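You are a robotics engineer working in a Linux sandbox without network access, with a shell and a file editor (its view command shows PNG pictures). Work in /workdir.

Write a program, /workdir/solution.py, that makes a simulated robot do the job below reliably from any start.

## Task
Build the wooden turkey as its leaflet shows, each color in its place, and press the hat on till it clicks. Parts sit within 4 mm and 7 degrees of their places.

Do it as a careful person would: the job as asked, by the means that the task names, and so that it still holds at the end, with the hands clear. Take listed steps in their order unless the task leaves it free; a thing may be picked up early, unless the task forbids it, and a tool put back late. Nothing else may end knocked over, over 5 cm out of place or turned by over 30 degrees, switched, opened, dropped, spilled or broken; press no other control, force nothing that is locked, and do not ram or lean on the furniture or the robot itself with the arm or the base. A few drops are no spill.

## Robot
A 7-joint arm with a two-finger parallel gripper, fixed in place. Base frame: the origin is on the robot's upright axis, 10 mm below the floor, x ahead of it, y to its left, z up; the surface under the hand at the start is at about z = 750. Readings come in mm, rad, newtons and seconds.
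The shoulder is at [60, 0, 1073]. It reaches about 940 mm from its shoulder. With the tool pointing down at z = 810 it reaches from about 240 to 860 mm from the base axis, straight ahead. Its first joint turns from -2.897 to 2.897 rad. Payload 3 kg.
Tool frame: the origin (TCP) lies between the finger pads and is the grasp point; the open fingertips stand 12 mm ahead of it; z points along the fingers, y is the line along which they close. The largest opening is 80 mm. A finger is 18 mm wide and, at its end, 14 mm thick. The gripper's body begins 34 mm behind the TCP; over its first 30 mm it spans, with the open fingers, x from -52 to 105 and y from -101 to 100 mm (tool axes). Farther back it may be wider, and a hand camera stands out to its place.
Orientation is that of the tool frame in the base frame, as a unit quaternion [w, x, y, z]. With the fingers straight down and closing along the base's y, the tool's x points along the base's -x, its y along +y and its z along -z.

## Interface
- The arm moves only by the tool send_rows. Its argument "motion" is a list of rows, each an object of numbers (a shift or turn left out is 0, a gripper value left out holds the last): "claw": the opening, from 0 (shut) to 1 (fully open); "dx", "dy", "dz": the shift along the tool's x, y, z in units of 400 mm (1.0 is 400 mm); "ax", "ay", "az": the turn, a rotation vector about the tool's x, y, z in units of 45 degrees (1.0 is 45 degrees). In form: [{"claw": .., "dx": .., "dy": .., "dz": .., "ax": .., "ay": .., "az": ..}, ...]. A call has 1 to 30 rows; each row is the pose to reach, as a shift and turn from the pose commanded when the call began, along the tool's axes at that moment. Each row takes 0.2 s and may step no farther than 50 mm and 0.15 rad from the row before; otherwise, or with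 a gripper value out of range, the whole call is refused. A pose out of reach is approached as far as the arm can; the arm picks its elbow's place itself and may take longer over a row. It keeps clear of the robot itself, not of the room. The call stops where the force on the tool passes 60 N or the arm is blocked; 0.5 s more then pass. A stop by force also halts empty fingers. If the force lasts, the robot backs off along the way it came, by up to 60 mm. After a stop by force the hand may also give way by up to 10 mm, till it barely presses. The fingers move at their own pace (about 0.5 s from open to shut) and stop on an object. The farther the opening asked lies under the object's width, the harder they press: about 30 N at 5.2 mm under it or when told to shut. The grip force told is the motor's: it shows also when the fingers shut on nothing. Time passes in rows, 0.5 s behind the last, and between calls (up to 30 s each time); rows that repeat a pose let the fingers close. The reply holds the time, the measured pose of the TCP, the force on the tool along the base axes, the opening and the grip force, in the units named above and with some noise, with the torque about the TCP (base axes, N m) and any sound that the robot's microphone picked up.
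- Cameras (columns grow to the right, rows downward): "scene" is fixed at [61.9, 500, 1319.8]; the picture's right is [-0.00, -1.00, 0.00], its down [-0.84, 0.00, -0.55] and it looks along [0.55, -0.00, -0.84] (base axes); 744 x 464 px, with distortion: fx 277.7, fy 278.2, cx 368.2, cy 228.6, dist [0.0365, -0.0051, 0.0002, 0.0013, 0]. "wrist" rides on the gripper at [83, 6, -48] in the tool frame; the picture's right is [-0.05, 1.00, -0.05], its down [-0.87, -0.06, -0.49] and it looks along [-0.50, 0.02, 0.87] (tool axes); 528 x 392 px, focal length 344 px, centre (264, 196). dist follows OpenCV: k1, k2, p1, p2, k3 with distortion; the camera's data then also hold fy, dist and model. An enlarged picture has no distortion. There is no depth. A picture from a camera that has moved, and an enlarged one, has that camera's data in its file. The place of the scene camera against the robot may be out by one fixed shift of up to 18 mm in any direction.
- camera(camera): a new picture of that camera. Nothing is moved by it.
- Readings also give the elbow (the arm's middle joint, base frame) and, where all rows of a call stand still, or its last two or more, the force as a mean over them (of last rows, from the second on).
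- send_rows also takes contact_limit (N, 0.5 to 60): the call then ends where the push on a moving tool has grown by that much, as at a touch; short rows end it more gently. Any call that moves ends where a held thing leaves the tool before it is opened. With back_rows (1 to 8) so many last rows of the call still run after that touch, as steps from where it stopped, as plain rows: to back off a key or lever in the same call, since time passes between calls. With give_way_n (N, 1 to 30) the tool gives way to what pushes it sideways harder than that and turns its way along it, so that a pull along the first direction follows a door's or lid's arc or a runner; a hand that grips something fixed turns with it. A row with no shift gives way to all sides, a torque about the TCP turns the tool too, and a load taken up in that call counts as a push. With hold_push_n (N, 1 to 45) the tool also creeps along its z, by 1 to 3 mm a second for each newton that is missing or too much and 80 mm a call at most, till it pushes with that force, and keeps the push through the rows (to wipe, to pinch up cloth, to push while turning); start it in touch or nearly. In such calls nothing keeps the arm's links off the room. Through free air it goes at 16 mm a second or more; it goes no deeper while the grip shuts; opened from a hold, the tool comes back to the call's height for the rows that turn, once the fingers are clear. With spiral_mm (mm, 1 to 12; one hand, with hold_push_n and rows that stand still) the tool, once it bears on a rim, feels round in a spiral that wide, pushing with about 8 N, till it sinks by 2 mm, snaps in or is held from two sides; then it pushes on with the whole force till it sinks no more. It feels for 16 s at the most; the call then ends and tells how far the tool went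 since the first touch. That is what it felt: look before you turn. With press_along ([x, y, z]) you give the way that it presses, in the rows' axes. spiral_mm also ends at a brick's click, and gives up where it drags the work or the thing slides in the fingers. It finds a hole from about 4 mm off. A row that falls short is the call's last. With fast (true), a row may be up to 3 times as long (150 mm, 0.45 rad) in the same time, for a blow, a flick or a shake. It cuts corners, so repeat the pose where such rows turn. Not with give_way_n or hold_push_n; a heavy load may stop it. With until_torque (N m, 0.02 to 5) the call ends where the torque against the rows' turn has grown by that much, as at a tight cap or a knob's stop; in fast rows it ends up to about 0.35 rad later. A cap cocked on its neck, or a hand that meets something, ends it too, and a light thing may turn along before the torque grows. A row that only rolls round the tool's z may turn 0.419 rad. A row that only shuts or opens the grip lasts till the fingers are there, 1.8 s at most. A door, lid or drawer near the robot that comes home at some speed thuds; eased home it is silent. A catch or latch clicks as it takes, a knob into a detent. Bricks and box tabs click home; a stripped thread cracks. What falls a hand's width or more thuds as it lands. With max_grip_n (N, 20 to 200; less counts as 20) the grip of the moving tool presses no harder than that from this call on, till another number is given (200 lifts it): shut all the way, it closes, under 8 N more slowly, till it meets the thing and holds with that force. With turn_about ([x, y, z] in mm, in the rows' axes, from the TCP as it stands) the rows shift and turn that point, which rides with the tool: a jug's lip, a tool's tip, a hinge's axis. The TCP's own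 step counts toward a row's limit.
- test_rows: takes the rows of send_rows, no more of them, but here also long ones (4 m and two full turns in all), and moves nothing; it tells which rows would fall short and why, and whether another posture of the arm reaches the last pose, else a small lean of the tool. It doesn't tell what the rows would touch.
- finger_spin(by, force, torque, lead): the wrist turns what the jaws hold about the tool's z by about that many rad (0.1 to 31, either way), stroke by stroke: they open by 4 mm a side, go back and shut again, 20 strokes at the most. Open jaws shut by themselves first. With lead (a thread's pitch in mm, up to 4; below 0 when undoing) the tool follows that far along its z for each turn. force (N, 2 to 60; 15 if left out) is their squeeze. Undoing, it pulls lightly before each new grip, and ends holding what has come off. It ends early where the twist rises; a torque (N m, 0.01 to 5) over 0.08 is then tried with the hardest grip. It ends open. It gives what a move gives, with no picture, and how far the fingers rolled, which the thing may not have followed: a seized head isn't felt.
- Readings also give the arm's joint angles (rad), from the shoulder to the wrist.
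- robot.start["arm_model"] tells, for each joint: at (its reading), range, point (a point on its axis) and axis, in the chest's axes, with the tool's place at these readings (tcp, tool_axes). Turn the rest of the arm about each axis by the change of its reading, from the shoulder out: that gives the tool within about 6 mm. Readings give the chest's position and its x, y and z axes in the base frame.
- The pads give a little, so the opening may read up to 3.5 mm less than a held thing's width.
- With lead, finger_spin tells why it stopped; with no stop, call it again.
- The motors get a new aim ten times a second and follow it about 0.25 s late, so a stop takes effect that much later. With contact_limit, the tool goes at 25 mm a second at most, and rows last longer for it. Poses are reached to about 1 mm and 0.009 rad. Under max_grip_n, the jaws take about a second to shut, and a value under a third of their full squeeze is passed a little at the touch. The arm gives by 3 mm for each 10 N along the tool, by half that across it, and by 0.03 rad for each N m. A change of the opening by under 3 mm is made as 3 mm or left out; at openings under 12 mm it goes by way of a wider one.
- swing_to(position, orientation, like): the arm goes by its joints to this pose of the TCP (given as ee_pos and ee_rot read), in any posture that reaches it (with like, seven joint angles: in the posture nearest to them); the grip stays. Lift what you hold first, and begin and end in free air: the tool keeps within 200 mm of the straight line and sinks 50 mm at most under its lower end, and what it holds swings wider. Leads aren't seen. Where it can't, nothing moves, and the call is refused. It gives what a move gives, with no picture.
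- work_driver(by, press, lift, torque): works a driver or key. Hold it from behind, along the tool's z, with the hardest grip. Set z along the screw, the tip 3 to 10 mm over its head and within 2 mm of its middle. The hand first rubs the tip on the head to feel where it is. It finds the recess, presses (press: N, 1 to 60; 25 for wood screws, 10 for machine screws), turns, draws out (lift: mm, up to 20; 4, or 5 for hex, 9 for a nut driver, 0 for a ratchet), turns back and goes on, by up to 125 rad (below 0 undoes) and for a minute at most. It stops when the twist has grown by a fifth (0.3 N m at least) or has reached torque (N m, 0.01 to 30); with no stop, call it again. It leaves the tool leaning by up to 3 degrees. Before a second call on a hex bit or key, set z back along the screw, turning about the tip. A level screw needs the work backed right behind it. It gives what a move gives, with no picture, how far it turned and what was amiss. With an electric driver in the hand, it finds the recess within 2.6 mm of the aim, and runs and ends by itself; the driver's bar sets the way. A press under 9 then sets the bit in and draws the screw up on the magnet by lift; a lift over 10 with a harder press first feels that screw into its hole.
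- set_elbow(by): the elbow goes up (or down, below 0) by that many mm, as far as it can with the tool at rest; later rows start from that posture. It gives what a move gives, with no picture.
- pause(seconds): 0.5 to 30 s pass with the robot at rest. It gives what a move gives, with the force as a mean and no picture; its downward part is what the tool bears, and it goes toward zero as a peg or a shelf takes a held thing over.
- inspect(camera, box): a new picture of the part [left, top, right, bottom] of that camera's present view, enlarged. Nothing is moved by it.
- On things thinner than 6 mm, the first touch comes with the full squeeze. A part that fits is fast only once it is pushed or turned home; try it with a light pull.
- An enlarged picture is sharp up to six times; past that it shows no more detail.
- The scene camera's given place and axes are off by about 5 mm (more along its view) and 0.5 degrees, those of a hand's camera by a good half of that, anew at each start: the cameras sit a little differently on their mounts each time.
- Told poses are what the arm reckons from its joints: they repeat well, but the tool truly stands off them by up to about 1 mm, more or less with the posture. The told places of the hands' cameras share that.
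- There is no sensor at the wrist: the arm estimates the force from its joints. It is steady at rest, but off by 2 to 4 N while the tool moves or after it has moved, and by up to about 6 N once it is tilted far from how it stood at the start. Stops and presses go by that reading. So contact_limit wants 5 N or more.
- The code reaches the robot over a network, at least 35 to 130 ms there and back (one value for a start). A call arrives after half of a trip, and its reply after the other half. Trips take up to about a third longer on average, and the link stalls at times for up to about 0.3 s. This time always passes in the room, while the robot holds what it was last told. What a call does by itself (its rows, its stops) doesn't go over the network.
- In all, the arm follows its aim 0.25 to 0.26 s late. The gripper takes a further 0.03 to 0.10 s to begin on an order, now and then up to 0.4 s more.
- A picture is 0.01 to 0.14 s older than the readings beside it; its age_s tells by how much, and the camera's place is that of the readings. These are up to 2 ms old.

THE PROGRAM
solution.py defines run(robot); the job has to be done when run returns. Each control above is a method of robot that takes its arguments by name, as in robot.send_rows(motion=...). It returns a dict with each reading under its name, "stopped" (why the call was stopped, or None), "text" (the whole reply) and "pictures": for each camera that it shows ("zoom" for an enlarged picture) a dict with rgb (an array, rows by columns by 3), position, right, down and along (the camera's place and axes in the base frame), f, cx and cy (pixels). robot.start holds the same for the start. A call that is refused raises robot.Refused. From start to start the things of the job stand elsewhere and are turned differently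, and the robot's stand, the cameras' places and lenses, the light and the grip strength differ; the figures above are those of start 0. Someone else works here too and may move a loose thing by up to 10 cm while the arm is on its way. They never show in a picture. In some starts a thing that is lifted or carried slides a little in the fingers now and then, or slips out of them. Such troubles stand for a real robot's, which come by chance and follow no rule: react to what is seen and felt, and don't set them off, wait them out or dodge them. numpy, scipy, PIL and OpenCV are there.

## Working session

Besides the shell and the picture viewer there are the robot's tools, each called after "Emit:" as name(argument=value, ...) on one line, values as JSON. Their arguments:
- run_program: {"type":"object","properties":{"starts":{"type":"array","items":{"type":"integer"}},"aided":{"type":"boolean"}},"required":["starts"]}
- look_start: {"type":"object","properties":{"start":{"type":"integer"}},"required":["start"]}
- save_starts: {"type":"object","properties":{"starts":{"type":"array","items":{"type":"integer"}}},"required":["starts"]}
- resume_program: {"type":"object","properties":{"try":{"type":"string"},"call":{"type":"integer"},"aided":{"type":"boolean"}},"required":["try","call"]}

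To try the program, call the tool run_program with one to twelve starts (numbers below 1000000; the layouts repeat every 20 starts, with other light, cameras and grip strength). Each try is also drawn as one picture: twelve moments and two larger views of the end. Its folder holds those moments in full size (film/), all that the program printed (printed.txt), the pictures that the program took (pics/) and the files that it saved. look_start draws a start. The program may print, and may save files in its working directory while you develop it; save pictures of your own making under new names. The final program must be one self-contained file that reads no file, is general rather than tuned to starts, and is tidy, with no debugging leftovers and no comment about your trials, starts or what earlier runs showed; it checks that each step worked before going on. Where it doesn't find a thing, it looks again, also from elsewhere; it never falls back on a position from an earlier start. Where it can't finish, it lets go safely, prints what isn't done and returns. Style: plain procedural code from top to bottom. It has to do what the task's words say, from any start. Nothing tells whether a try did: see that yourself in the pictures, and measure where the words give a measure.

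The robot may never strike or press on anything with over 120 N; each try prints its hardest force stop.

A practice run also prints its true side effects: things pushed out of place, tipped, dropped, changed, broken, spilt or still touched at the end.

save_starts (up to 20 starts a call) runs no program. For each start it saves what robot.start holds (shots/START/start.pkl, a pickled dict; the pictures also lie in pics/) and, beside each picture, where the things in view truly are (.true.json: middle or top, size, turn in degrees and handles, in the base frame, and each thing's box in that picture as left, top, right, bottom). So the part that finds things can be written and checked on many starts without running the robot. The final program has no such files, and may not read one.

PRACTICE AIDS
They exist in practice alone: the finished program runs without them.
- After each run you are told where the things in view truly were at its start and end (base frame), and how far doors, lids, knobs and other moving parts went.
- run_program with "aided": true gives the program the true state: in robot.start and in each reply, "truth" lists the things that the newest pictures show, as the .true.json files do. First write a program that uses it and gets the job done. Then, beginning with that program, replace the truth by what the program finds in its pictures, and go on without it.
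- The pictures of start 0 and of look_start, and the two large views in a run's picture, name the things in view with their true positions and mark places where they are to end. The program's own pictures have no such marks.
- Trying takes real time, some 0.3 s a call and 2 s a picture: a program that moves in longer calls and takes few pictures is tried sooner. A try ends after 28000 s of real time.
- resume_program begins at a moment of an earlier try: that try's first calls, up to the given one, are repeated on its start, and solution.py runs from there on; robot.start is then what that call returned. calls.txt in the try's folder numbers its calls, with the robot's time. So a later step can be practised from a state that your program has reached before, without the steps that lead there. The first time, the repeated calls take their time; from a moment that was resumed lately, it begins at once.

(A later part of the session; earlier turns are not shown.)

```bash
cd /workdir; cat dev/src/1_model.py dev/src/2_fit.py
```

```text
"""Builds the wooden turkey as its leaflet shows.

The kit's parts are known by shape and colour. They are found by fitting their outlines to pictures
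of the hand camera, and each grasp is chosen against a model of the hand and of what stands around.
Lengths are in mm and angles in degrees, but for the joints (rad). Poses are 4 x 4 matrices.
"""
import itertools

import cv2
import numpy as np
from scipy.spatial import ConvexHull, cKDTree
from scipy.spatial.transform import Rotation

W = {}  # all that is known about the robot and the table, filled in as the job goes on


# ---------------------------------------------------------------- geometry

def shift(x, y=None, z=None):
    pose = np.eye(4)
    pose[:3, 3] = x if y is None else (x, y, z)
    return pose


def turn(x=0.0, y=0.0, z=0.0):
    pose = np.eye(4)
    pose[:3, :3] = cv2.Rodrigues(np.radians([x, y, z]))[0]
    return pose


def inverse(pose):
    return np.linalg.inv(pose)


def apply(pose, points):
    return np.asarray(points, float) @ pose[:3, :3].T + pose[:3, 3]


def unit(vectors):
    return vectors / np.maximum(np.linalg.norm(vectors, axis=-1, keepdims=True), 1e-9)


def rotation_vector(pose):
    return Rotation.from_matrix(pose[:3, :3]).as_rotvec()


def heading(vector):
    return np.degrees(np.arctan2(vector[1], vector[0]))


def angle_between(a, b):
    return np.degrees(np.arccos(np.clip(unit(a) @ unit(b), -1, 1)))


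def lean(pose):
    return np.degrees(np.arccos(np.clip(pose[2, 2], -1, 1)))


def distance(a, b):
    return np.linalg.norm(a[:3, 3] - b[:3, 3])


# ---------------------------------------------------------------- the kit, at its nominal size

# A tone is log(red / green), log(green / blue) and log brightness, less those of the racks.
TONES = {
    "rack": (0.0, 0.0, 0.0), "white": (0.03, 0.06, 0.42), "black": (0.03, 0.02, -0.95),
    "cream": (0.08, 0.15, 0.16), "pale": (0.21, 0.29, 0.0), "walnut": (0.31, 0.29, -0.45),
    "dark": (0.30, 0.26, -0.75), "brown": (0.37, 0.36, -0.39), "orange": (0.60, 0.66, -0.28),
    "red": (0.75, 0.13, -0.63), "green": (-0.12, 0.34, -0.44), "yellow": (0.25, 0.91, -0.15),
}
RACK_TOP, HOLDER_HEIGHT, PLATE_TOP, TAB, SLOT_DEPTH = 8.0, 14.0, 21.8, 23.7, 22.0
DRUM_RADIUS, DRUM_AXIS = 68.0, 34.0
ROWS = {"large": (52.0, (-48, -24, 0, 24, 48)), "small": (25.0, (-36, -12, 12, 36)),
        "wing": (-8.1, (-58, 58)), "head": (-8.1, (0,))}
PEGS = ((-86.0, -46.0), (86.0, -46.0))
BALL, BALL_RADIUS, HAT_SEAT = 73.5, 18.0, 91.0
BLADES = {  # (half width, height) up the outline
    "large": ((7, TAB), (17.7, 60), (21.9, 80), (23, 95), (21, 107.5), (14.7, 117), (6, 125), (0, 129)),
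    "small": ((7, TAB), (15, 51.6), (17, 65.8), (16.5, 74), (12.8, 81.6), (7.7, 86.6), (0, 90.3)),
    "wing": ((7, TAB), (16.2, 45), (17.9, 54), (16.9, 60), (12.3, 65), (0, 70.5)),
}
RACK = (128.5, 162.5)  # half its size
HOLDERS = ((-87.5, 117.5), (0, 117.5), (87.5, 117.5), (-44, 12), (44, 12))  # on both racks
LAST_HOLDER = ((80, -100), (-76, -98))  # on the right rack, on the left rack
SHEET = turn(x=-30)  # the leaflet's page leans back
PAGE = shift(0, 0, 2) @ SHEET @ turn(x=90)  # x runs across the page and y up it
TOP_VIEW, TOP_VIEW_SCALE = np.array([105.2, 46.0]), 0.482  # its picture "from above"
KIT = {"large": ("red", "red", "orange", "orange", "yellow"), "small": ("green", "green", "cream", "cream"),
       "head": ("brown",), "wing": ("dark", "dark"), "hat": ("black",), "pumpkin": ("orange", "white")}


def box(xs, ys, zs):
    return np.array(list(itertools.product(xs, ys, zs)), float)


def lathe(profile, sides=28):
    a = np.linspace(0, 2 * np.pi, sides, endpoint=False)
    return np.vstack([np.c_[r * np.cos(a), r * np.sin(a), np.full(sides, z)] for r, z in profile])


def ball(centre, radius, sides=28):
    a = np.linspace(0, np.pi, sides // 2 + 1)
    return lathe(zip(radius * np.sin(a), radius * np.cos(a)), sides) + centre


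def plate_outline():
    a = np.radians(np.linspace(0, 90, 7))
    corner = np.c_[92 + 28 * np.cos(a), 47 + 28 * np.sin(a)]
    return np.vstack([corner, corner[::-1] * (-1, 1), -corner, corner[::-1] * (1, -1)])


def slot_frame(y, angle):
    """Where the end of a tab sits in the body when it is home."""
    return shift(0, y, DRUM_AXIS) @ turn(y=angle) @ shift(0, 0, DRUM_RADIUS - SLOT_DEPTH)


def solids(kind):
    """The convex pieces of a thing, as (tone, corners); "own" is the colour of the single part."""
    tab = ("pale", np.vstack([box((-7, 7), (-3, 3), (3, TAB)), box((-5.2, 5.2), (-1.2, 1.2), (0,))]))
    if kind in BLADES:
        return [("own", np.vstack([box((-w, w), (-3, 3), (z,)) for w, z in BLADES[kind]])), tab]
    if kind == "head":
        return [("own", ball((0, 0, BALL), BALL_RADIUS)), ("own", lathe(((12.1, 24.2), (9.6, 59)))), tab,
                ("pale", lathe(((3.05, 91), (3.05, 97.7), (2, 98.8)), 12)),
                ("yellow", apply(shift(0, -17, 71.5) @ turn(x=90), lathe(((5, 0), (0.5, 10.5)), 12))),
                ("red", ball((0, -14.5, 59), 4.5, 12)),
                ("white", ball((-7, -14.5, 78.5), 4.2, 12)), ("white", ball((7, -14.5, 78.5), 4.2, 12))]
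    if kind == "hat":
        return [("own", lathe(((20, 0), (20, 3)))), ("own", lathe(((12.2, 8), (10.7, 25.7)))),
                ("yellow", lathe(((12.8, 3), (12.4, 8))))]
    if kind == "pumpkin":
        return [("own", lathe(((12.3, 0), (16.6, 4.5), (19.5, 10), (19.6, 16), (17, 21.5), (12.5, 26.5)))),
                ("dark", lathe(((4, 26.5), (3, 35.7)), 12))]
    if kind == "body":
        a = np.radians(np.arange(-90, 91, 6))
        arc = zip(DRUM_RADIUS * np.sin(a), DRUM_AXIS + DRUM_RADIUS * np.cos(a))
        return [("walnut", np.vstack([box((x,), (-21.9, 64.2), (z, PLATE_TOP)) for x, z in arc])),
                (None, np.vstack([box((x,), (y,), (0, PLATE_TOP)) for x, y in plate_outline()]))]
    if kind == "peg":
        return [(None, lathe(((3.7, 0), (3.7, 11)), 16))]
    if kind == "holder":
        return [(None, box((-15, 15), (-13, 13), (0, HOLDER_HEIGHT)))]
    if kind == "leaflet":
        return [(None, apply(SHEET, box((-220, 220), (0, 3), (2, 316))))]
    return [("rack", box((-1, 1), (-1, 1), (0, 1)) * (*RACK, RACK_TOP))]


def patch_marks(corners, pose, spacing):
    """Marks round a dark patch, whose corners run anticlockwise in the xy plane of a pose."""
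    found = []
    corners = np.c_[corners, np.zeros(len(corners))]
    for a, b in zip(corners, np.roll(corners, -1, 0)):
        count = max(1, round(np.linalg.norm(b - a) / spacing))
        inward = pose[:3, :3] @ np.cross((0, 0, 1), unit(b - a))
        found += [(*apply(pose, a + (b - a) * (i + 0.5) / count), *inward, *pose[:3, 2], -9, 9)
                  for i in range(count)]
    return found


def marks(kind):
    """Points on a thing's surface where light meets dark. Each has its place, the way to the dark
    side, the surface's normal, and the range of slopes, toward the dark side, that it is seen from."""
    found = []
    if kind == "holder":
        found += patch_marks(((7.4, 3.4), (-7.4, 3.4), (-7.4, -3.4), (7.4, -3.4)),
                             shift(0, 0, HOLDER_HEIGHT), 1.5)
    if kind == "leaflet":
        first_step = ((-185, 220), (-138.3, 212.7), (-127.7, 226.7), (-129, 236.7), (-136.7, 248.3),
                      (-148.3, 255), (-160, 255), (-171.7, 248.3), (-184, 232.7))
        drum = np.array(((68, 64.2), (-68, 64.2), (-68, -21.9), (68, -21.9)))
        for patch in (first_step, TOP_VIEW + TOP_VIEW_SCALE * plate_outline(), TOP_VIEW + TOP_VIEW_SCALE * drum):
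            found += patch_marks(patch, PAGE, 6)
    if kind == "body":
        across = np.array([0.0, 1.0, 0.0])
        for y, angles in (ROWS["large"], ROWS["small"], (ROWS["head"][0], (-58, 0, 58))):
            ends = (-86, *angles, 86)
            for a, b in zip(ends, ends[1:]):
                for angle, side in itertools.product(np.linspace(a + 9.5, b - 9.5, (b - a) // 7), (-1, 1)):
                    frame = slot_frame(y, angle)
                    found.append((*apply(frame, (0, 3.35 * side, SLOT_DEPTH)), *across * side, *frame[:3, 2], -9, 9))
            for angle, side, off in itertools.product(angles, (-1, 1), (-1.4, 0, 1.4)):
                frame = slot_frame(y, angle)
                ways = (*frame[:3, 0] * -side, *frame[:3, 2])
                found.append((*apply(frame, (8.65 * side, off, SLOT_DEPTH - 0.5)), *ways, -9, -0.9))
                found.append((*apply(frame, (7.33 * side, off * 0.6, SLOT_DEPTH - 2.8)), *ways, -0.45, 9))
    return np.array(found, float).reshape(-1, 11)


def skin(corners, spacing):
    """Points all over the hull of some corners."""
    points = [corners]
    for a, b, c in corners[ConvexHull(corners).simplices]:
        n = int(max(np.linalg.norm(a - b), np.linalg.norm(b - c), np.linalg.norm(c - a)) / spacing * 1.5) + 1
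        i, j = np.triu_indices(n + 1)
        points.append(a + np.outer(j, b - a) / n + np.outer(i, c - b) / n)
    points = np.vstack(points)
    return points[np.unique(np.round(points / spacing), axis=0, return_index=True)[1]]


def faces_of(corners):
    """Planes round some corners, as rows of outward normal and offset. Round things get fewer."""
    faces = np.unique(np.round(ConvexHull(corners).equations, 4), axis=0)
    if len(faces) > 90:
        ways = np.unique(np.round(ball((0, 0, 0), 1, 16), 4), axis=0)
        faces = np.c_[ways, -(corners @ ways.T).max(0)]
    return faces


def shape(kind):
    """A kind of thing at the size that the kit has here."""
    if kind not in W["shapes"]:
        pieces = []
        for tone, corners in solids(kind):
            corners = corners[ConvexHull(corners).vertices] * W["scale"]
            pieces.append((tone, corners, faces_of(corners)))
        spots = marks(kind)
        spots[:, :3] *= W["scale"]
        corners = np.vstack([piece[1] for piece in pieces])
        middle = (corners.min(0) + corners.max(0)) / 2
        radius = np.linalg.norm(corners - middle, axis=1).max()
        cloud = np.vstack([skin(piece[1], max(3.5, radius / 26)) for piece in pieces])
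        W["shapes"][kind] = {"pieces": pieces, "marks": spots, "corners": corners, "middle": middle,
                             "radius": radius, "cloud": cloud}
    return W["shapes"][kind]


def sized(pose):
    """A nominal pose within a thing, at the kit's size."""
    return shift(pose[:3, 3] * (W["scale"] - 1)) @ pose


def new_thing(kind, colour=None, base=None, within=None):
    thing = {"kind": kind, "colour": colour, "pose": None, "base": base, "within": within, "seat": None}
    W["things"].append(thing)
    return thing


def name_of(thing):
    return " ".join(word for word in (thing["colour"], thing["kind"]) if word)


def middle_of(thing):
    return apply(thing["pose"], shape(thing["kind"])["middle"])


def corners_of(thing):
    return apply(thing["pose"], shape(thing["kind"])["corners"])


def room_of(thing, margin):
    return ball(middle_of(thing), shape(thing["kind"])["radius"] + margin, 8)


def cloud_of(thing):
    return apply(thing["pose"], shape(thing["kind"])["cloud"])


def known_things(*left_out):
    """All things whose pose is known. Those that ride on another are first brought along with it."""
    for thing in W["things"]:
        if thing["base"]:
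            thing["pose"] = None if thing["base"]["pose"] is None else thing["base"]["pose"] @ thing["within"]
    return [t for t in W["things"] if t["pose"] is not None and not any(t is other for other in left_out)]


def of_kind(*kinds):
    return [thing for thing in known_things() if thing["kind"] in kinds]


def ground(points):
    """The height of the table, or of the rack or the body's plate, under some points."""
    heights = np.full(np.shape(points)[:-1], W["table"])
    for thing in of_kind("rack", "body"):
        half, top = (RACK, RACK_TOP) if thing["kind"] == "rack" else (plate_outline().max(0), PLATE_TOP)
        inside = (np.abs(apply(inverse(thing["pose"]), points)[..., :2]) / W["scale"] < half).all(-1)
        heights = np.where(inside, W["table"] + top * W["scale"], heights)
    return heights


# ---------------------------------------------------------------- fitting things to pictures

FINGER = np.vstack([box((-9.5, 9.5), (-0.3, 15), (12.5,)), box((-11, 11), (-0.3, 27), (-40, -24))])
FINGER_FACES = faces_of(FINGER)


def picture_from(raw, fixed=False):
    """A picture with what the hand did just then. Those of the fixed camera get the hand camera's colours."""
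    told = shift(raw["position"])
    told[:3, :3] = Rotation.from_matrix(np.array([raw["right"], raw["down"], raw["along"]]).T).as_matrix()
    rgb = np.clip(np.asarray(raw["rgb"]) * (W["scene gain"] if fixed else 1), 0, 255).astype(np.uint8)
    return {"rgb": rgb, "told": told, "f": raw["f"], "centre": np.array([raw["cx"] - 0.5, raw["cy"] - 0.5]),
            "fixed": fixed, "maps": {}, "tool": W["tool"], "load": [dict(W["held"])] if W["held"] else [],
            "fingers": [W["tool"] @ turn(z=side) @ shift(0, W["opening"] / 2, 0) for side in (0, 180)]}


def eye(picture):
    return picture["told"] if picture["fixed"] else picture["told"] @ W["mount"]


def project(picture, points, camera=None):
    camera = eye(picture) if camera is None else camera
    local = (points - camera[:3, 3]) @ camera[:3, :3]
    return local[..., :2] / np.maximum(local[..., 2:], 5.0) * picture["f"] + picture["centre"]


def pixels_per_mm(picture, point):
    return picture["f"] / np.linalg.norm(point - eye(picture)[:3, 3])


def in_frame(picture, pixels, margin=3):
    size = np.array(picture["rgb"].shape[1::-1])
    return np.all((pixels >= margin) & (pixels <= size - 1 - margin), axis=-1)


def sample(image, pixels):
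    grid = pixels.reshape(len(pixels), -1, 2).astype(np.float32)
    values = cv2.remap(image, grid, None, cv2.INTER_LINEAR, borderMode=cv2.BORDER_REPLICATE)
    return values.reshape(pixels.shape[:-1] + image.shape[2:])


def tone_of(rgb):
    logs = np.log(np.asarray(rgb, np.float32) + 8)
    return np.stack([logs[..., 0] - logs[..., 1], logs[..., 1] - logs[..., 2], logs.mean(-1)], -1)


def likeness(tones, name):
    """How well measured tones agree with a named one, from 0 to 1. Shade is allowed for."""
    wanted = np.array(TONES[name])
    strength = np.hypot(*wanted[:2])
    along = unit(wanted[:2] + 1e-6)
    off = tones - (W["neutral"] + wanted).astype(np.float32)
    error = ((off[..., 0] * along[0] + off[..., 1] * along[1]) / (0.04 + 0.26 * strength)) ** 2
    error += ((off[..., 0] * along[1] - off[..., 1] * along[0]) / (0.035 + 0.11 * strength)) ** 2
    error += (off[..., 2] / (0.35 if name in ("white", "black") else 0.55)) ** 2
    return np.exp(-error / 2).astype(np.float32)


def tone_map(picture, name):
    """A picture's likeness to a tone; for "mark", its brightness."""
    if name not in picture["maps"]:
        tones = tone_of(cv2.GaussianBlur(picture["rgb"].astype(np.float32), (0, 0), 0.9))
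        picture["maps"][name] = tones[..., 2] / 0.4 if name == "mark" else likeness(tones, name)
    return picture["maps"][name]


def blockers(picture, things):
    """The convex pieces that may hide something in a picture: (tone, faces, pose, middle, radius)."""
    found = [(None, FINGER_FACES, pose, apply(pose, (0, 12, -14)), 34) for pose in picture["fingers"]]
    if picture["fixed"]:
        found += [(None, faces, picture["tool"], picture["tool"][:3, 3], 300) for _, faces in W["hand"]]
    for thing in (*things, *picture["load"]):
        model = shape(thing["kind"])
        found += [(thing["colour"] if tone == "own" else None, faces, thing["pose"], middle_of(thing),
                   model["radius"]) for tone, _, faces in model["pieces"]]
    return found


def crosses(faces, pose, start, ends, beyond):
    """Which sight lines meet a convex piece: before their ends, or anywhere where beyond is set."""
    origin = (start - pose[:3, 3]) @ pose[:3, :3]
    rate = ((ends - start) @ pose[:3, :3]) @ faces[:, :3].T
    where = -(faces[:, :3] @ origin + faces[:, 3] + 0.2) / np.where(np.abs(rate) < 1e-9, 1e-9, rate)
    enters = np.where(rate < 0, where, 0).max(1, initial=0)
    leaves = np.where(rate >= 0, where, np.inf).min(1, initial=np.inf)
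    return (enters < leaves) & ((enters < 1) | beyond)


def hidden(picture, points, pieces, tones):
    start = eye(picture)[:3, 3]
    rays = unit(points - start)
    result = np.zeros(len(points), bool)
    for tone, faces, pose, middle, radius in pieces:
        to_middle = middle - start
        near = np.flatnonzero(to_middle @ to_middle - (rays @ to_middle) ** 2 < radius ** 2)
        if len(near):
            result[near] |= crosses(faces, pose, start, points[near], tones[near] == tone)
    return result


def outline(thing, picture, count, others):
    """Points on the edges of a thing that a picture should show, their outward normals in the
    picture, and the tones on their inner sides."""
    model, pose, start = shape(thing["kind"]), thing["pose"], eye(picture)[:3, 3]
    spacing = max(2.0, 5 * model["radius"] * pixels_per_mm(picture, middle_of(thing)) / count)
    names = [thing["colour"] if piece[0] == "own" else piece[0] for piece in model["pieces"]]
    spots = model["marks"]
    place, dark, normal = apply(pose, spots[:, :3]), spots[:, 3:6] @ pose[:3, :3].T, spots[:, 6:9] @ pose[:3, :3].T
    view = unit(start - place)
    facing, slope = (view * normal).sum(1), (view * dark).sum(1)
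    seen = (facing > 0.35) & (slope > spots[:, 9] * facing) & (slope < spots[:, 10] * facing)
    along = unit(project(picture, place + np.cross(normal, dark)) - project(picture, place))
    points, normals, owners = [place[seen]], [(along[:, ::-1] * (-1, 1))[seen]], [np.full(seen.sum(), -1)]
    for index, (tone, corners, _) in enumerate(model["pieces"]):
        if tone is None:
            continue
        corners = apply(pose, corners)
        pixels = project(picture, corners)
        ring = cv2.convexHull(pixels.astype(np.float32), returnPoints=False)[:, 0]
        after = np.roll(ring, -1)
        sides = pixels[after] - pixels[ring]
        lengths = np.linalg.norm(sides, axis=1)
        ends = np.cumsum(lengths)
        at = np.arange(spacing / 2, ends[-1], spacing)[:4 * count]
        side = np.searchsorted(ends, at)
        share = ((ends[side] - at) / lengths[side])[:, None]
        points.append(corners[ring[side]] * share + corners[after[side]] * (1 - share))
        normals.append(unit(sides[side])[:, ::-1] * (1, -1))
        owners.append(np.full(len(at), index))
    points, normals, owners = np.vstack(points), np.vstack(normals), np.concatenate(owners)
    tones = np.array([str(name) for name in names] + ["mark"])[owners]
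    keep = in_frame(picture, project(picture, points)) & ~hidden(picture, points, others, tones)
    for index, (_, _, faces) in enumerate(model["pieces"]):
        rest = np.flatnonzero(keep & (owners != index) & (owners >= 0))
        keep[rest] = ~crosses(faces, pose, start, points[rest], tones[rest] == names[index])
    return points[keep], normals[keep], tones[keep]


def search(thing, pictures, poses, reach=0.0, step=2.5, probe=2.0, others=()):
    """Tries poses, each shifted over a grid: a level one, or one across the fixed camera's view.
    Returns (score, pose) for each, the best first."""
    line = np.arange(-round(reach / step), round(reach / step) + 1) * step
    shifts = box(line, line, (0,))
    if any(picture["fixed"] for picture in pictures):
        shifts = shifts @ eye(pictures[0])[:3, :3].T
    screens = [blockers(picture, others) for picture in pictures]
    results = []
    for pose in poses:
        total, count = np.zeros(len(shifts)), 0
        for picture, screen in zip(pictures, screens):
            points, normals, tones = outline(dict(thing, pose=pose), picture, 60, screen)
            trimmings = (tones != thing["colour"]).sum() if thing["colour"] else 0
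            count += len(points) - 0.6 * trimmings
            for tone in set(tones):
                chosen = tones == tone
                pixels = project(picture, points[chosen] + shifts[:, None])
                reach_out = normals[chosen] * max(1.5, probe * pixels_per_mm(picture, pose[:3, 3]))
                image = tone_map(picture, tone)
                total += np.clip(sample(image, pixels - reach_out) - sample(image, pixels + reach_out), -1, 1).sum(1)
        results.append((total.max() / (count + 10), shift(shifts[total.argmax()]) @ pose))
    return sorted(results, key=lambda result: -result[0])


def find_edges(picture, points, normals, tones, reach):
    """Looks across each outline point for the likeliest edge. Returns its pixel and a weight."""
    pixels = project(picture, points)
    half = int(np.clip(reach * pixels_per_mm(picture, points.mean(0)), 2.5, 40) * 2)
    offsets = np.arange(-half - 6, half + 7) / 2
    grid = pixels[:, None] + normals[:, None] * offsets[:, None]
    along = normals[:, None, ::-1] * (1, -1)
    image = cv2.GaussianBlur(picture["rgb"].astype(np.float32), (0, 0), 0.7)
    strip = sum(sample(image, grid + along * k) for k in (-1.5, 0, 1.5)) / 3

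    def part(by):
        return strip[:, 6 + by:len(offsets) - 6 + by]

    change = (part(-2) + part(-1) - part(1) - part(2)) / np.sqrt(part(0).mean(2, keepdims=True) + 20)
    grey = change.mean(2)
    strength = np.sqrt(grey ** 2 + 4 * change.var(2))
    inner, outer = tone_of((part(-3) + part(-5)) / 2), tone_of((part(3) + part(5)) / 2)
    belief = np.zeros_like(grey)
    for tone in set(tones):
        rows = tones == tone
        if tone == "mark":
            strength[rows] = np.maximum(grey[rows], 0)
            belief[rows] = np.clip((inner[rows] - outer[rows])[..., 2] / 0.3, 0, 2) ** 0.5
        else:
            belief[rows] = (0.1 + likeness(inner[rows], tone) ** 0.5) * (1.2 - likeness(outer[rows], tone))
    peak = (strength[:, 1:-1] >= strength[:, :-2]) & (strength[:, 1:-1] > strength[:, 2:])
    merit = (np.sqrt(strength) * belief * np.exp(-2 * (offsets[6:-6] / half) ** 2))[:, 1:-1] * peak
    rows, best = np.arange(len(points)), merit.argmax(1) + 1
    before, top, after = (strength[rows, best + k] for k in (-1, 0, 1))
    fine = np.clip((before - after) / np.minimum(2 * (before - 2 * top + after), -1e-6), -0.5, 0.5)
    weight = np.clip(top / 1.5 - 0.4, 0, 1) * np.clip(belief[rows, best] / 0.4, 0, 1) * (merit.max(1) > 0)
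    return pixels + normals * (offsets[best + 6] + fine / 2)[:, None], weight


def match(thing, pictures, reach, others):
    """For each picture: outline points, their normals, the edges found and their weights."""
    matches = []
    for picture in pictures:
        points, normals, tones = outline(thing, picture, 160, blockers(picture, others))
        if len(points) > 3:
            matches.append((picture, points, normals, *find_edges(picture, points, normals, tones, reach)))
    return matches


def misfit(matches, motion, mount, fixed_mount=np.eye(4)):
    """How far the edges lie from the moved outline, in units of what a picture can tell."""
    errors = []
    for picture, points, normals, edges, _ in matches:
        pixels = project(picture, apply(motion, points), picture["told"] @ (fixed_mount if picture["fixed"] else mount))
        errors.append(((pixels - edges) * normals).sum(1) / (0.45 + 0.2 * pixels_per_mm(picture, points[0])))
    return np.concatenate(errors)


def solve(errors_of, values, spread, weights, width):
    """Robust least squares for values that are expected to lie within spread of zero."""
    errors = errors_of(values)
    slopes = np.stack([(errors_of(values + 0.01 * e) - errors) / 0.01 for e in np.eye(len(values))], 1)
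    prior, step = 1 / np.square(spread, dtype=float), np.zeros(len(values))
    for limit in width * np.array([3, 2, 1.5, 1, 1, 1]):
        trust = weights / (1 + ((errors + slopes @ step) / limit) ** 2) ** 2 / 4
        step = -np.linalg.solve((slopes.T * trust) @ slopes + np.diag(prior),
                                (slopes.T * trust) @ errors + prior * values)
    return values + step


def nudge(values):
    return shift(values[:3]) @ turn(*values[3:6])


def refine(thing, pictures, spread, others=(), frame=None, reaches=(4, 3, 2, 1.2)):
    """Fits a thing's pose to its edges. spread tells how far it may shift along and turn about the
    axes of frame. Returns the pose and the share of the outline that the pictures bear out."""
    frame = shift(middle_of(thing)) if frame is None else frame
    within = inverse(frame) @ thing["pose"]
    values, share = np.zeros(6), 0.0
    for reach in reaches:
        pose = frame @ nudge(values) @ within
        matches = match(dict(thing, pose=pose), pictures, reach, others)
        if not matches:
            return thing["pose"], 0.0
        weights, back = np.concatenate([m[4] for m in matches]), within @ inverse(pose)

        def errors_of(v):
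            return misfit(matches, frame @ nudge(v) @ back, W["mount"])

        values = solve(errors_of, values, spread, weights, 1 + reach)
        share = weights[np.abs(errors_of(values)) < 2].sum() / (len(weights) + 5)
    return frame @ nudge(values) @ within, share


def calibrate(body, pictures):
    """Finds, from views of the body, its pose, the kit's size and how the camera sits on the hand."""
    values, first, mount, scale = np.zeros(11), body["pose"], W["mount"], W["scale"]

    def placed(v):
        return first @ shift(v[6:9]) @ turn(z=v[9])

    def growth(v):
        return np.diag([1 + v[10] / 100] * 3 + [1])

    share = 0.0
    for reach in (3, 3, 2, 1.5, 1):
        matches = []
        for picture in pictures:
            own = body["pose"]
            if reach > 2:
                own = search(body, [picture], [own @ turn(z=a) for a in (-3, 0, 3)], 14, 1.4, 1.2)[0][1]
                own = refine(dict(body, pose=own), [picture], (9, 9, 9, 1, 1, 3), reaches=(3, 2, 2))[0]
            matches += [(picture, apply(body["pose"] @ inverse(own), points), *rest)
                        for _, points, *rest in match(dict(body, pose=own), [picture], min(reach, 2), ())]
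        if not matches:
            return 0.0
        weights, back = np.concatenate([m[4] for m in matches]), inverse(body["pose"] @ growth(values))

        def errors_of(v):
            return misfit(matches, placed(v) @ growth(v) @ back, mount @ nudge(v))

        values = solve(errors_of, values, (3, 3, 6, 0.4, 0.4, 0.4, 20, 20, 20, 5, 4), weights, 15 if reach > 2 else 3)
        share = weights[np.abs(errors_of(values)) < 2.5].sum() / len(weights)
        body["pose"] = placed(values)
        W.update(mount=mount @ nudge(values), scale=scale * growth(values)[0, 0], shapes={})
    return share
```

```bash
cd /workdir; cat dev/src/3_arm.py dev/src/4_find.py
```

```text
# ---------------------------------------------------------------- the arm and the room that it needs

FINGER_PIECES = (box((-9, 9), (0, 15), (12, -6)),
                 np.vstack([box((-9, 9), (4, 15), (-6,)), box((-11, 11), (8, 26.5), (-24, -40))]))
HAND_PIECES = (np.vstack([box((-19, 19), (-101, 101), (-34,)), box((-32, 32), (-104, 104), (-100,))]),
               box((-52, 0), (-20, 20), (-40, -85)), box((-55, 55), (-95, 95), (-105, -165)),
               box((-50, 50), (-50, 50), (-100, -265)))
CAMERA_CASE = box((-22, 22), (-22, 22), (-38, 2))


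def arm_at(joints):
    """The tool's pose at some joint angles, a point on each joint's axis, and these axes."""
    arm, pose = W["arm"], W["chest"]
    points, axes = [], []
    for point, axis, angle in zip(arm["point"], arm["axis"], joints - arm["at"]):
        points.append(apply(pose, point))
        axes.append(pose[:3, :3] @ axis)
        pose = pose @ shift(point) @ turn(*np.degrees(axis * angle)) @ shift(-point)
    return pose @ arm["tool"], np.array(points), np.array(axes)


def strain(joints):
    """How awkward a posture is: twisted, stretched or near a joint's limit. Returns its slope too."""
    low, high = W["arm"]["range"].T
    twist = joints * (0, 0, 1, 0, 0.7, 0, 0)
    over = joints - np.clip(joints, low + 0.35, high - 0.35)
    return twist @ joints + 20 * over @ over, twist + 3 * over


def posture_for(target, joints=None):
    """Joint angles that reach a pose, starting from the given ones, or None."""
    if joints is None:
        bearing = np.radians(heading(apply(target, (0, 0, -200))))
        level = target[:2, 0] + target[:2, 2] * target[2, 0] / max(1 - target[2, 2], 0.1)
        roll = (bearing - np.radians(heading(-level)) + 3.93) % (2 * np.pi) - 3.93
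        joints = np.array([bearing, 0.2, 0, 2.0, 0, 0.95, roll])
    low, high = W["arm"]["range"].T
    for count in range(40):
        tool, points, axes = arm_at(joints)
        error = np.r_[(target[:3, 3] - tool[:3, 3]) / 400, rotation_vector(target[:3, :3] @ tool[:3, :3].T)]
        if count > 7 and np.linalg.norm(error) < 0.002:
            return joints
        slopes = np.c_[np.cross(axes, tool[:3, 3] - points) / 400, axes].T
        ease = -0.25 * 0.9 ** count * strain(joints)[1]
        willing = slopes * np.where((joints > low) & (joints < high), 1, 0.05)
        step = ease + willing.T @ np.linalg.solve(slopes @ willing.T + 0.002 * np.eye(6), error - slopes @ ease)
        joints = np.clip(joints + step / max(1, np.abs(step).max() / 0.5), low, high)
    return None


def surroundings(*left_out):
    """Points on all that stands on the table. The tail feathers wobble, so a finger may brush them."""
    clouds = [W["clutter"]]
    for thing in known_things(*left_out):
        if thing["kind"] == "large" and thing["base"]:
            clouds.append(apply(thing["pose"], shape("large")["cloud"] * (0.78, 0, 1)))
        elif thing["kind"] != "rack":
            clouds.append(cloud_of(thing))
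    return cKDTree(np.vstack(clouds))


def gap_to(pieces, points):
    return min((points @ faces[:, :3].T + faces[:, 3]).max(1).min(initial=40) for _, faces in pieces)


def hand_room(tool, opening, around):
    """The least gap between the hand and what is around. That of the fingers, which is surer, counts more."""
    local = apply(inverse(tool), around.data)
    local = local[(local[:, 2] < 50) & (np.abs(local[:, 1]) < 145) & (np.abs(local[:, 0] - 28) < 125)]
    beside = np.c_[local[:, 0], np.abs(local[:, 1]) - opening / 2, local[:, 2]]
    corners = apply(tool, np.vstack([piece[0] for piece in W["hand"]]))
    to_fence = -(corners[:, :2] @ W["fence"][:, :2].T + W["fence"][:, 2]).max()
    to_ground = min(corners[:, 2].min() - RACK_TOP, tool[2, 3]) - W["table"]
    fingers = gap_to(W["finger"], beside[np.abs(local[:, 0]) < 50])
    return min(gap_to(W["hand"], local), to_ground, to_fence, 2.5 * fingers, fingers + 6)


def arm_room(joints, around):
    _, points, axes = arm_at(joints)
    centres = np.vstack([np.linspace(points[3], points[4], 5), points[5] + np.outer((-70, 70), axes[5])])
    return min(around.query(centres, distance_upper_bound=110)[0].min(), centres[:, 2].min() - W["table"]) - 65


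# ---------------------------------------------------------------- moving and looking

def note(reply, target=None):
    """Takes down a reply's readings. Tells whether the tool got to where it was sent."""
    tool = shift(reply["ee_pos"])
    tool[:3, :3] = Rotation.from_quat(np.roll(reply["ee_rot"], -1)).as_matrix()
    target = W.get("aim", tool) if target is None else target
    arrived = (not reply["stopped"] and distance(tool, target) < 4
               and np.linalg.norm(rotation_vector(inverse(tool) @ target)) < 0.04)
    gave_up = reply["stopped"] or "out of reach" in reply["text"]
    W.update(tool=tool, aim=tool if gave_up else target, joints=np.array(reply["joint angles"]), reply=reply,
             opening=reply["gripper_width"], force=np.array(reply["wrist_force"]))
    W["clicked"] |= any(word in str(reply.get("heard")) for word in ("snap", "click"))
    part = W["held"]
    if part and W["opening"] < 1.5:
        part["pose"] = W["held"] = None
        raise RuntimeError(f"the {name_of(part)} slipped out of the fingers")
    if part:
        part["pose"] = tool @ W["in hand"]
    return arrived


def try_move(robot, target, step=40, **options):
    """Goes straight to a pose. Tells whether the tool got there."""
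    way = inverse(W["aim"]) @ target
    path, spin = way[:3, 3], rotation_vector(way)
    count = min(30, int(max(np.linalg.norm(path) / step, np.linalg.norm(spin) / 0.14)) + 1)
    change = np.r_[path / 400, spin / (np.pi / 4)]
    rows = [dict(zip(("dx", "dy", "dz", "ax", "ay", "az"), (change * (i + 1) / count).tolist()))
            for i in range(count)]
    return note(robot.send_rows(motion=rows, **options), target)


def move(robot, target, step=40, **options):
    if not try_move(robot, target, step, **options):
        raise RuntimeError(f"a move fell short ({W['reply']['stopped']})")


def set_grip(robot, opening):
    note(robot.send_rows(motion=[{"claw": float(min(opening / 80, 1))}] * 2, max_grip_n=70))


def raised(pose, height):
    """A pose lifted to a height; at the edge of the arm's reach it is drawn in as well."""
    rise = max(0.0, height - pose[2, 3])
    wrist = apply(pose, (0, 0, -200))[:2]
    inward = np.clip((np.linalg.norm(wrist) - 680) / 250, 0, 0.4) * rise
    return shift(*-unit(wrist) * inward, rise) @ pose


def swing_is_free(first, last, around):
    for joints in np.linspace(first, last, int(np.abs(last - first).max() / 0.05) + 2):
        tool = arm_at(joints)[0]
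        room = min(hand_room(tool, W["opening"], around), arm_room(joints, around))
        if W["held"]:
            load = cloud_of(dict(W["held"], pose=tool @ W["in hand"]))
            room = min(room, around.query(load[::3], distance_upper_bound=30)[0].min(), load[:, 2].min() - W["table"])
        if room < 22:
            return False
    return True


def swing(robot, goal, joints, halvings=3):
    """Goes to a pose by the joints, in shorter stretches where the arm declines that."""
    try:
        reply = robot.swing_to(position=goal[:3, 3].tolist(), like=joints.tolist(),
                               orientation=np.roll(Rotation.from_matrix(goal[:3, :3]).as_quat(), 1).tolist())
    except robot.Refused:
        if not halvings:
            return move(robot, goal)
        between = (W["joints"] + joints) / 2
        swing(robot, arm_at(between)[0], between, halvings - 1)
        return swing(robot, goal, joints, halvings - 1)
    if not note(reply, goal):
        raise RuntimeError(f"a swing fell short ({reply['stopped']})")


def travel(robot, goal, joints=None):
    """Goes to a pose over everything in between, and no higher than that takes."""
    joints = posture_for(goal, joints)
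    if joints is None:
        raise RuntimeError("a pose is out of reach")
    around = surroundings(W["held"])
    for height in np.arange(min(W["aim"][2, 3], goal[2, 3]), W["table"] + 560, 25):
        up, over = raised(W["aim"], height), raised(goal, height)
        first, last = posture_for(up, W["joints"]), posture_for(over, joints)
        if height <= W["aim"][2, 3]:
            first = W["joints"]
        if first is None or last is None or not swing_is_free(first, last, around):
            continue
        if distance(up, W["aim"]) > 1:
            move(robot, up)
        swing(robot, over, last)
        if distance(over, goal) > 1:
            move(robot, goal, 30)
        return
    raise RuntimeError("there is no free way to a pose")


def look(robot, points=None, camera="wrist"):
    """A picture taken at rest, enlarged so that it just holds some points."""
    note(robot.pause(seconds=0.5))
    lens = W["lenses"][camera]
    size = np.array(lens["rgb"].shape[1::-1])
    centre = half = size / 2
    if points is not None:
        pose = eye(lens) if lens["fixed"] else W["tool"] @ W["camera"] @ W["mount"]
        pixels = np.clip(project(lens, points, pose), 0, size)
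        half = size * np.clip(0.56 * (np.ptp(pixels, axis=0) / size).max(), 0.1, 0.5)
        centre = np.clip((pixels.min(0) + pixels.max(0)) / 2, half, size - half)
    reply = robot.inspect(camera=camera, box=np.round(np.r_[centre - half, centre + half]).astype(int).tolist())
    return picture_from(reply["pictures"]["zoom"], lens["fixed"])


def view_pose(target, bearing, slant, away):
    """The tool's pose from which the camera sees a point, looking along a bearing, slanted from straight down."""
    along = W["camera"][:3, 2]
    pose = turn(z=bearing) @ turn(y=180 + np.degrees(np.arctan2(-along[0], along[2])) - slant)
    return shift(target - apply(pose @ W["camera"], (0, 0, away))) @ pose


def look_from(robot, views, points=None):
    """Pictures from some poses. The camera rolls or draws back where it must; failing that, a view is left out."""
    pictures = []
    for pose in views:
        around = surroundings(W["held"])
        for back, roll in itertools.product(range(0, 200, 25), (0, -35, 35)):
            view = pose @ W["camera"] @ turn(z=roll) @ shift(0, 0, -back) @ inverse(W["camera"])
            joints = posture_for(view) if hand_room(view, W["opening"], around) > 30 else None
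            if joints is not None and strain(joints)[0] < 2.5 and swing_is_free(joints, joints, around):
                travel(robot, view, joints)
                pictures.append(look(robot, points))
                break
    return pictures


# ---------------------------------------------------------------- finding things

KEYS = {  # a point well inside the main colour of each kind
    "large": (0, 0, 85), "small": (0, 0, 62), "wing": (0, 0, 50), "head": (0, 0, 60), "hat": (0, 0, 12),
    "pumpkin": (0, 0, 14), "body": (0, 21, 70), "rack": (0, 0, RACK_TOP),
    "leaflet": apply(SHEET, (TOP_VIEW[0], 0, TOP_VIEW[1] + 12)),
}
GRID = np.dstack([*np.meshgrid(np.arange(-500, 1050, 4.0), np.arange(-1050, 1050, 4.0)), np.zeros((525, 388))])


def key_of(thing):
    return apply(thing["pose"], np.multiply(KEYS[thing["kind"]], W["scale"]))


def ways_to_rest(kind):
    """The ways in which a kind of thing stands or lies, the likeliest first: for each, its turns."""
    def spun(tip, span, step, rolls=(0,)):
        return [turn(z=a) @ turn(x=tip) @ turn(z=roll) for a in range(0, span, step) for roll in rolls]

    if kind in BLADES:
        return [spun(0, 180, 15), spun(90, 360, 10)]
    return {"head": [spun(83, 360, 12, (-60, 60))], "body": [spun(0, 360, 6)], "rack": [spun(0, 180, 3)],
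            "hat": [spun(0, 1, 1), spun(112, 360, 15), spun(180, 1, 1)], "leaflet": [spun(0, 360, 5)],
            "pumpkin": [spun(0, 1, 1), spun(72, 360, 15), spun(115, 360, 20)]}[kind]


def resting(kind, turned, spot):
    """The pose in which a turned thing rests on the ground with its key point over a spot."""
    key = key_of({"kind": kind, "pose": turned})
    floor = ground(spot) if kind in KIT else W["table"]
    return shift(*(spot - key)[:2], floor - apply(turned, shape(kind)["corners"])[:, 2].min()) @ turned


def in_sight(picture, points, covers=()):
    """Which points lie in a picture, and clear of the fingers and of the main pieces of some things."""
    clear = np.ones(picture["rgb"].shape[:2], np.float32)
    solid = [apply(pose, FINGER) for pose in picture["fingers"]]
    for corners in solid + [apply(thing["pose"], shape(thing["kind"])["pieces"][0][1]) for thing in covers]:
        cv2.fillConvexPoly(clear, cv2.convexHull(project(picture, corners).astype(np.int32)), 0)
    pixels = project(picture, points)
    return in_frame(picture, pixels) & (sample(clear, pixels) > 0.99)


def likely_spots(pictures, tone, height, size, count):
    """Where the pictures agree on a patch of a tone, about that large and that high over the table."""
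    points = GRID + (0, 0, W["table"] + height)
    total, views = 0, 1
    for picture in pictures:
        seen = in_sight(picture, points, of_kind("leaflet", "body"))
        total, views = total + seen * sample(tone_map(picture, tone), project(picture, points)), views + seen
    votes = (total / views).astype(np.float32)
    votes = cv2.GaussianBlur(votes, (0, 0), size / 16) - 0.8 * cv2.GaussianBlur(votes, (0, 0), size / 4)
    peaks = (votes == cv2.dilate(votes, np.ones((11, 11)))) & (votes > 0.04)
    return points[peaks][np.argsort(-votes[peaks])[:count]]


def best_views(pictures, spot, count=5):
    seeing = [picture for picture in pictures if in_sight(picture, spot[None])[0]]
    return sorted(seeing, key=lambda picture: -pixels_per_mm(picture, spot))[:count]


def neighbours(thing, pose):
    """What may hide a thing that has some pose, with what rides on it."""
    spot, before = middle_of(dict(thing, pose=pose)), thing["pose"]
    thing["pose"] = pose
    found = [dict(other) for other in known_things(thing, W["held"]) if other["kind"] not in ("rack", "leaflet")
             and np.linalg.norm(middle_of(other) - spot) < 130 + shape(other["kind"])["radius"]]
    thing["pose"] = before
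    known_things()
    return found


def settle(thing, pose, pictures):
    """Fits a thing from a rough pose. Returns how well the pictures bear it out, and the pose."""
    others, trials, fits = neighbours(thing, pose), [(1, pose, (6, 6, W["table doubt"], 0.1, 0.1, 4))], []
    if thing["kind"] in KIT:
        trials = [(1, pose, (4, 4, 2, 2, 2, 8) if lean(pose) < 10 else (4, 4, 4, 8, 8, 8))]
    if thing["kind"] in BLADES and abs(pose[2, 1]) > 0.95:
        flat = resting(thing["kind"], turn(z=heading(pose[:, 2]) + 90) @ turn(x=90), key_of(dict(thing, pose=pose)))
        trials = [(0.93, *trials[0][1:]), (1, flat, (4, 4, 0.5, 0.1, 0.1, 8))]
    for weight, pose, spread in trials:
        pose, share = refine(dict(thing, pose=pose), pictures, spread, others, reaches=(6, 4, 3, 2))
        contrast = search(thing, pictures, [pose], others=others)[0][0]
        fits.append((weight * np.sqrt(share * max(contrast, 0)), pose))
    return max(fits, key=lambda fit: fit[0])


def sightings(thing, pictures, turns):
    """Where a thing may rest in one of some turns: (merit, pose), the best first."""
    kind = thing["kind"]
    tone = thing["colour"] or ("rack" if kind == "rack" else "walnut")
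    size = {"rack": 260, "body": 100, "leaflet": 50}.get(kind, 1.3 * shape(kind)["radius"] if lean(turns[0]) else 26)
    height = key_of(dict(thing, pose=resting(kind, turns[0], np.zeros(3))))[2] - W["table"] + 5
    count, reach = (9, 9 + size / 7) if kind in KIT else (4, 15 + size / 3)
    found = []
    for spot in likely_spots(pictures, tone, height, size, count):
        poses = [resting(kind, turned, spot) for turned in turns]
        views, others = best_views(pictures, spot), neighbours(thing, poses[0]) if kind != "body" else ()
        rough = search(thing, views[:3], poses, reach, 2.2 + reach / 20, 2.5 + size / 60)[:5]
        if kind == "rack":  # no one picture shows all of it
            views = best_views(pictures, key_of(dict(thing, pose=rough[0][1])), 10)
            rough = search(thing, views, [pose @ shift(0, y, 0) for _, pose in rough[:3] for y in range(-80, 81, 20)], 10, 4, 4)[:4]
        rough = search(thing, views, [pose for _, pose in rough], 6, 2, 2.5, others)[:2]
        if rough[0][0] > 0.06:
            found.append(max((settle(thing, pose, views) for _, pose in rough), key=lambda fit: fit[0]))
    return sorted(found, key=lambda fit: -fit[0])


def is_taken(thing, pose):
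    """Whether something else is known to be where a thing would be."""
    key, cloud = key_of(dict(thing, pose=pose)), cloud_of(dict(thing, pose=pose))
    for other in known_things(thing):
        pieces = [piece[1:] for piece in shape(other["kind"])["pieces"]][:1 if other["kind"] == "body" else None]
        if other["kind"] in (*KIT, "leaflet", "body", thing["kind"]):
            if gap_to(pieces, apply(inverse(other["pose"]), key)[None]) < 2:
                return True
        if other["kind"] in KIT and thing["kind"] in KIT:
            if np.mean(cKDTree(cloud_of(other)).query(cloud, distance_upper_bound=5)[0] < 5) > 0.35:
                return True
    return False


def find(thing, pictures):
    """Looks for a thing all over some pictures, and notes its pose, or None."""
    best, thing["pose"], thing["base"] = (0.3, None), None, None
    for turns, weight in zip(ways_to_rest(thing["kind"]), (1, 0.9, 0.8)):
        fits = [(merit * weight, pose) for merit, pose in sightings(thing, pictures, turns)]
        best = max([best] + [fit for fit in fits if not is_taken(thing, fit[1])], key=lambda fit: fit[0])
        if best[0] > 0.6:
            break
    thing["merit"], thing["pose"] = best
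    return thing["pose"] is not None


def learn_tones(pictures):
    """Finds what neutral grey and the table look like in this light."""
    tones = np.vstack([tone_of(cv2.resize(p["rgb"][:290], None, fx=0.2, fy=0.2, interpolation=cv2.INTER_AREA))
                       .reshape(-1, 3) for p in pictures])
    warmth = tones[:, 0] + tones[:, 1]
    low, high = np.percentile(warmth, (2, 12))
    W["neutral"] = np.median(tones[(warmth >= low) & (warmth <= high)], axis=0)
    W["table tone"] = np.median(tones, axis=0)
    W["neutral"][2] = W["table tone"][2] - 0.2
    if of_kind("rack"):
        W["neutral"] = tone_of(colour_at(pictures, rack_points(np.linspace(-0.9, 0.9, 9), RACK_TOP)))
        W["table tone"] = tone_of(colour_at(pictures, rack_points((-1.12, 1.12), 0)))
    for picture in pictures:
        picture["maps"].clear()


def rack_points(across, height):
    points = box(across, np.linspace(-0.9, 0.9, 9), (1,)) * (*RACK, height) * W["scale"]
    return np.vstack([apply(rack["pose"], points) for rack in of_kind("rack")])


def colour_at(pictures, points):
    colours = [sample(cv2.blur(p["rgb"], (3, 3)), project(p, points))[in_sight(p, points)] for p in pictures]
    return np.median(np.vstack(colours), axis=0)


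def find_clutter(pictures):
    """Fences the hand into the area that is seen to be open, since walls may stand beyond it, and
    takes every wide patch of the table that is neither bare nor known for an obstacle."""
    bearings, ranges = np.meshgrid(np.radians(np.arange(-150, 150, 0.5)), np.arange(300, 1100, 6.0))
    points = np.dstack([ranges * np.cos(bearings), ranges * np.sin(bearings), np.full(ranges.shape, W["table"])])
    bare = views = 0
    for picture in pictures:
        tones = tone_of(sample(cv2.blur(picture["rgb"], (5, 5)), project(picture, points)))
        seen = in_sight(picture, points, of_kind("leaflet", "body", *KIT))
        bare = bare + seen * (np.linalg.norm((tones - W["table tone"])[..., :2], axis=-1) < 0.065)
        views = views + seen
    free = (bare > 0.3 * views) | (ground(points) > W["table"])
    known = cKDTree(np.vstack([cloud_of(thing)[:, :2] for thing in known_things()]))
    free |= known.query(points[..., :2], distance_upper_bound=9)[0] < 9
    free = cv2.morphologyEx(free.astype(np.uint8), cv2.MORPH_OPEN, np.ones((3, 3)))
    _, labels, sizes, _ = cv2.connectedComponentsWithStats(free)
    table = points[labels == 1 + sizes[1:, cv2.CC_STAT_AREA].argmax()]
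    W["fence"] = ConvexHull(np.vstack([table, lathe(((480, 0),))])[:, :2]).equations
    blocked = (free == 0) & (np.cumsum(free, axis=0) > 8)
    for rack in of_kind("rack"):  # what shows in front of a rack is the floor
        local = apply(inverse(rack["pose"]), points)
        blocked &= (local[..., 1] > -0.7 * RACK[1]) | (np.abs(local[..., 0]) > RACK[0] + 150)
    blocked = cv2.morphologyEx(blocked.astype(np.uint8), cv2.MORPH_OPEN, np.ones((7, 7)))
    rim = blocked > cv2.erode(blocked, np.ones((3, 3)))
    top = points[::2, ::2][blocked[::2, ::2] > 0] + (0, 0, 100)
    W["clutter"] = np.vstack([top] + [points[rim] + (0, 0, z) for z in range(10, 101, 10)])


def ring(bearings, radius, slant, away, height=0):
    return [view_pose(apply(turn(z=a), (radius, 0, W["table"] + height)), a, slant, away) for a in bearings]


def survey(robot, offset=0):
    """Pictures of the whole work area, from a near arc and a far one."""
    middle = heading(W["body bearing"]) + offset
    return look_from(robot, ring(middle + np.arange(-48, 49, 16), 560, 30, 450)
                     + ring(middle - np.arange(-45, 46, 15), 730, 22, 420))


def find_body_and_leaflet(robot):
    pictures, first = [], heading(W["tool"][:3, 3])
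    for bearings in ((-25, 0, 25), (40, 12, -12, -40), (-60, 60)):
        pictures += look_from(robot, ring(first + np.array(bearings), 600, 36, 480))
        learn_tones(pictures)
        if find(W["body"], pictures):
            W["body bearing"] = W["body"]["pose"][:3, 3]
            behind = np.linalg.norm(W["body bearing"][:2]) + 190
            pictures += look_from(robot, ring(heading(W["body bearing"]) + np.array((12, -12)), behind, 48, 470, 90))
            if find(W["leaflet"], pictures) and find(W["body"], pictures):
                return pictures
    raise RuntimeError("the turkey's body and the leaflet were not both found")


def measure_body(robot):
    """Looks at the body from all round, to learn its pose, the kit's size and the camera's seat."""
    body = W["body"]
    centre, bearing = key_of(body), heading(W["body bearing"])
    views = [view_pose(centre + apply(turn(z=bearing), (0, aside, 0)), bearing + swing, slant, away)
             for swing, slant, away, aside in ((-80, 35, 260, 0), (0, 38, 380, 150), (0, 25, 450, 0),
                                               (0, 25, 190, 0), (0, 38, 380, -150), (80, 35, 260, 0), (170, 20, 230, 0))]
    pictures = look_from(robot, views, ball(centre, 68, 12))
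    rough, trials = (body["pose"], W["mount"], W["scale"]), []
    for half_turn in (0, 180):
        body["pose"] = shift(centre) @ turn(z=half_turn) @ shift(-centre) @ rough[0]
        W.update(mount=rough[1], scale=rough[2], shapes={})
        trials.append((calibrate(body, pictures), body["pose"], W["mount"], W["scale"]))
    share, body["pose"], mount, scale = max(trials, key=lambda trial: trial[0])
    W.update({"mount": mount, "scale": scale, "shapes": {}, "table": body["pose"][2, 3], "table doubt": 0.3})
    if share < 0.6:
        raise RuntimeError("what was taken for the body doesn't fit its shape")
    for peg, (x, y) in zip(W["pegs"], PEGS):
        peg.update(base=body, within=sized(shift(x, y, PLATE_TOP)))


def find_racks(pictures):
    W["things"] = [thing for thing in W["things"] if thing["kind"] not in ("rack", "holder")]
    for _ in LAST_HOLDER:
        find(new_thing("rack"), pictures)
    for rack in of_kind("rack"):
        place = rack["pose"][:3, 3]
        if rack["pose"][:2, 1] @ place[:2] < 0:
            rack["pose"] = rack["pose"] @ turn(z=180)
        on_left = np.cross(W["body bearing"], place)[2] > 0
        for x, y in (*HOLDERS, LAST_HOLDER[int(on_left)]):
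            new_thing("holder", None, rack, sized(shift(x, y, RACK_TOP)))
    learn_tones(pictures)


def read_leaflet(robot):
    """The colours of the feathers and pumpkins, from left to right, as the view from above shows them."""
    spots = {"large": [((x - 2, 70.3), (x, 70.3), (x + 2, 70.3)) for x in (53.3, 78.3, 103.3, 126.7, 151.7)],
             "small": [((x - 2, 57.3), (x, 57.3), (x + 2, 57.3)) for x in (73.3, 95, 113.3, 136.7)],
             "pumpkin": [((x - 5, 23.5), (x, 18.5), (x + 5, 23.5)) for x in (63.7, 146.3)]}
    leaflet, readings = W["leaflet"], []
    for aside, slant in ((-15, 32), (15, 32), (0, 42), (-30, 25), (30, 25)):
        panel = apply(leaflet["pose"] @ sized(PAGE), (box((-62, 62), (-40, 40), (0,)) + (*TOP_VIEW, 0)) * W["scale"])
        view = view_pose(panel.mean(0), heading(leaflet["pose"][:, 1]) + aside, slant, 340)
        for picture in look_from(robot, [view], panel):
            pose = search(leaflet, [picture], [leaflet["pose"]], 10, 1.5, 1.5)[0][1]
            pose, share = refine(dict(leaflet, pose=pose), [picture], (4, 4, 2, 0.5, 0.5, 3), frame=shift(panel.mean(0)))
            reading = {}
            for kind, places in spots.items():
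                tones = [tone_of(colour_at([picture], apply(pose @ sized(PAGE), np.c_[place, np.zeros(3)] * W["scale"])))
                         - W["neutral"] for place in places]
                reading[kind] = min(itertools.permutations(KIT[kind]), key=lambda order: sum(
                    np.linalg.norm((tone - TONES[name])[:2]) ** 2 for tone, name in zip(tones, order)))
            if share > 0.5:
                if reading in readings:
                    return reading
                readings.append(reading)
    raise RuntimeError("the leaflet could not be read")


def wake(robot):
    """Takes down what the robot tells of itself at the start."""
    start = robot.start
    W.clear()
    W.update({"things": [], "shapes": {}, "scale": 0.96, "mount": np.eye(4), "table": 745.0, "table doubt": 8,
              "clutter": np.zeros((1, 3)), "fence": np.array([[0, 0, -99]]), "held": None, "retreat": None,
              "clicked": False, "unsure": False, "misses": 0, "scene gain": np.ones(3)})
    note(start)
    W["chest"] = shift(start["chest position"])
    W["chest"][:3, :3] = np.transpose(start["chest axes"])
    W["arm"] = {key: np.array(start["arm_model"][key], float) for key in ("at", "range", "point", "axis")}
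    W["arm"].update(tool=inverse(W["chest"]) @ W["tool"], range=W["arm"]["range"] + (0.14, -0.14))
    W["arm"]["range"][2], W["arm"]["range"][3, 0] = (-1.1, 1.1), 0.68  # the elbow stays up and a little bent
    W["lenses"] = {name: picture_from(start["pictures"][name], name == "scene") for name in ("wrist", "scene")}
    W["camera"] = inverse(W["tool"]) @ W["lenses"]["wrist"]["told"]
    camera = np.vstack([apply(W["camera"], CAMERA_CASE), box((30,), (-8, 8), (-80, -100))])
    W["hand"] = [(corners, faces_of(corners)) for corners in (*HAND_PIECES, camera)]
    W["finger"] = [(corners, faces_of(corners)) for corners in FINGER_PIECES]
    W["body"], W["leaflet"] = new_thing("body"), new_thing("leaflet")
    W["pegs"] = [new_thing("peg") for _ in PEGS]
    W["parts"] = [new_thing(kind, colour) for kind, colours in KIT.items() for colour in colours]


def take_stock(robot):
    """Finds the body, the leaflet, the racks and the parts. Returns what the leaflet asks for."""
    first_pictures = find_body_and_leaflet(robot)
    measure_body(robot)
    pictures = survey(robot)
    find_racks(pictures)
    if not find(W["leaflet"], first_pictures):
        raise RuntimeError("the leaflet was not found")
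    for part in W["parts"]:
        find(part, pictures)
    find_clutter(pictures)
    grey, W["scene gain"] = rack_points(np.linspace(-0.8, 0.8, 9), RACK_TOP), np.ones(3)
    W["scene gain"] = colour_at(pictures, grey) / colour_at([look(robot, camera="scene")], grey)
    return read_leaflet(robot)
```

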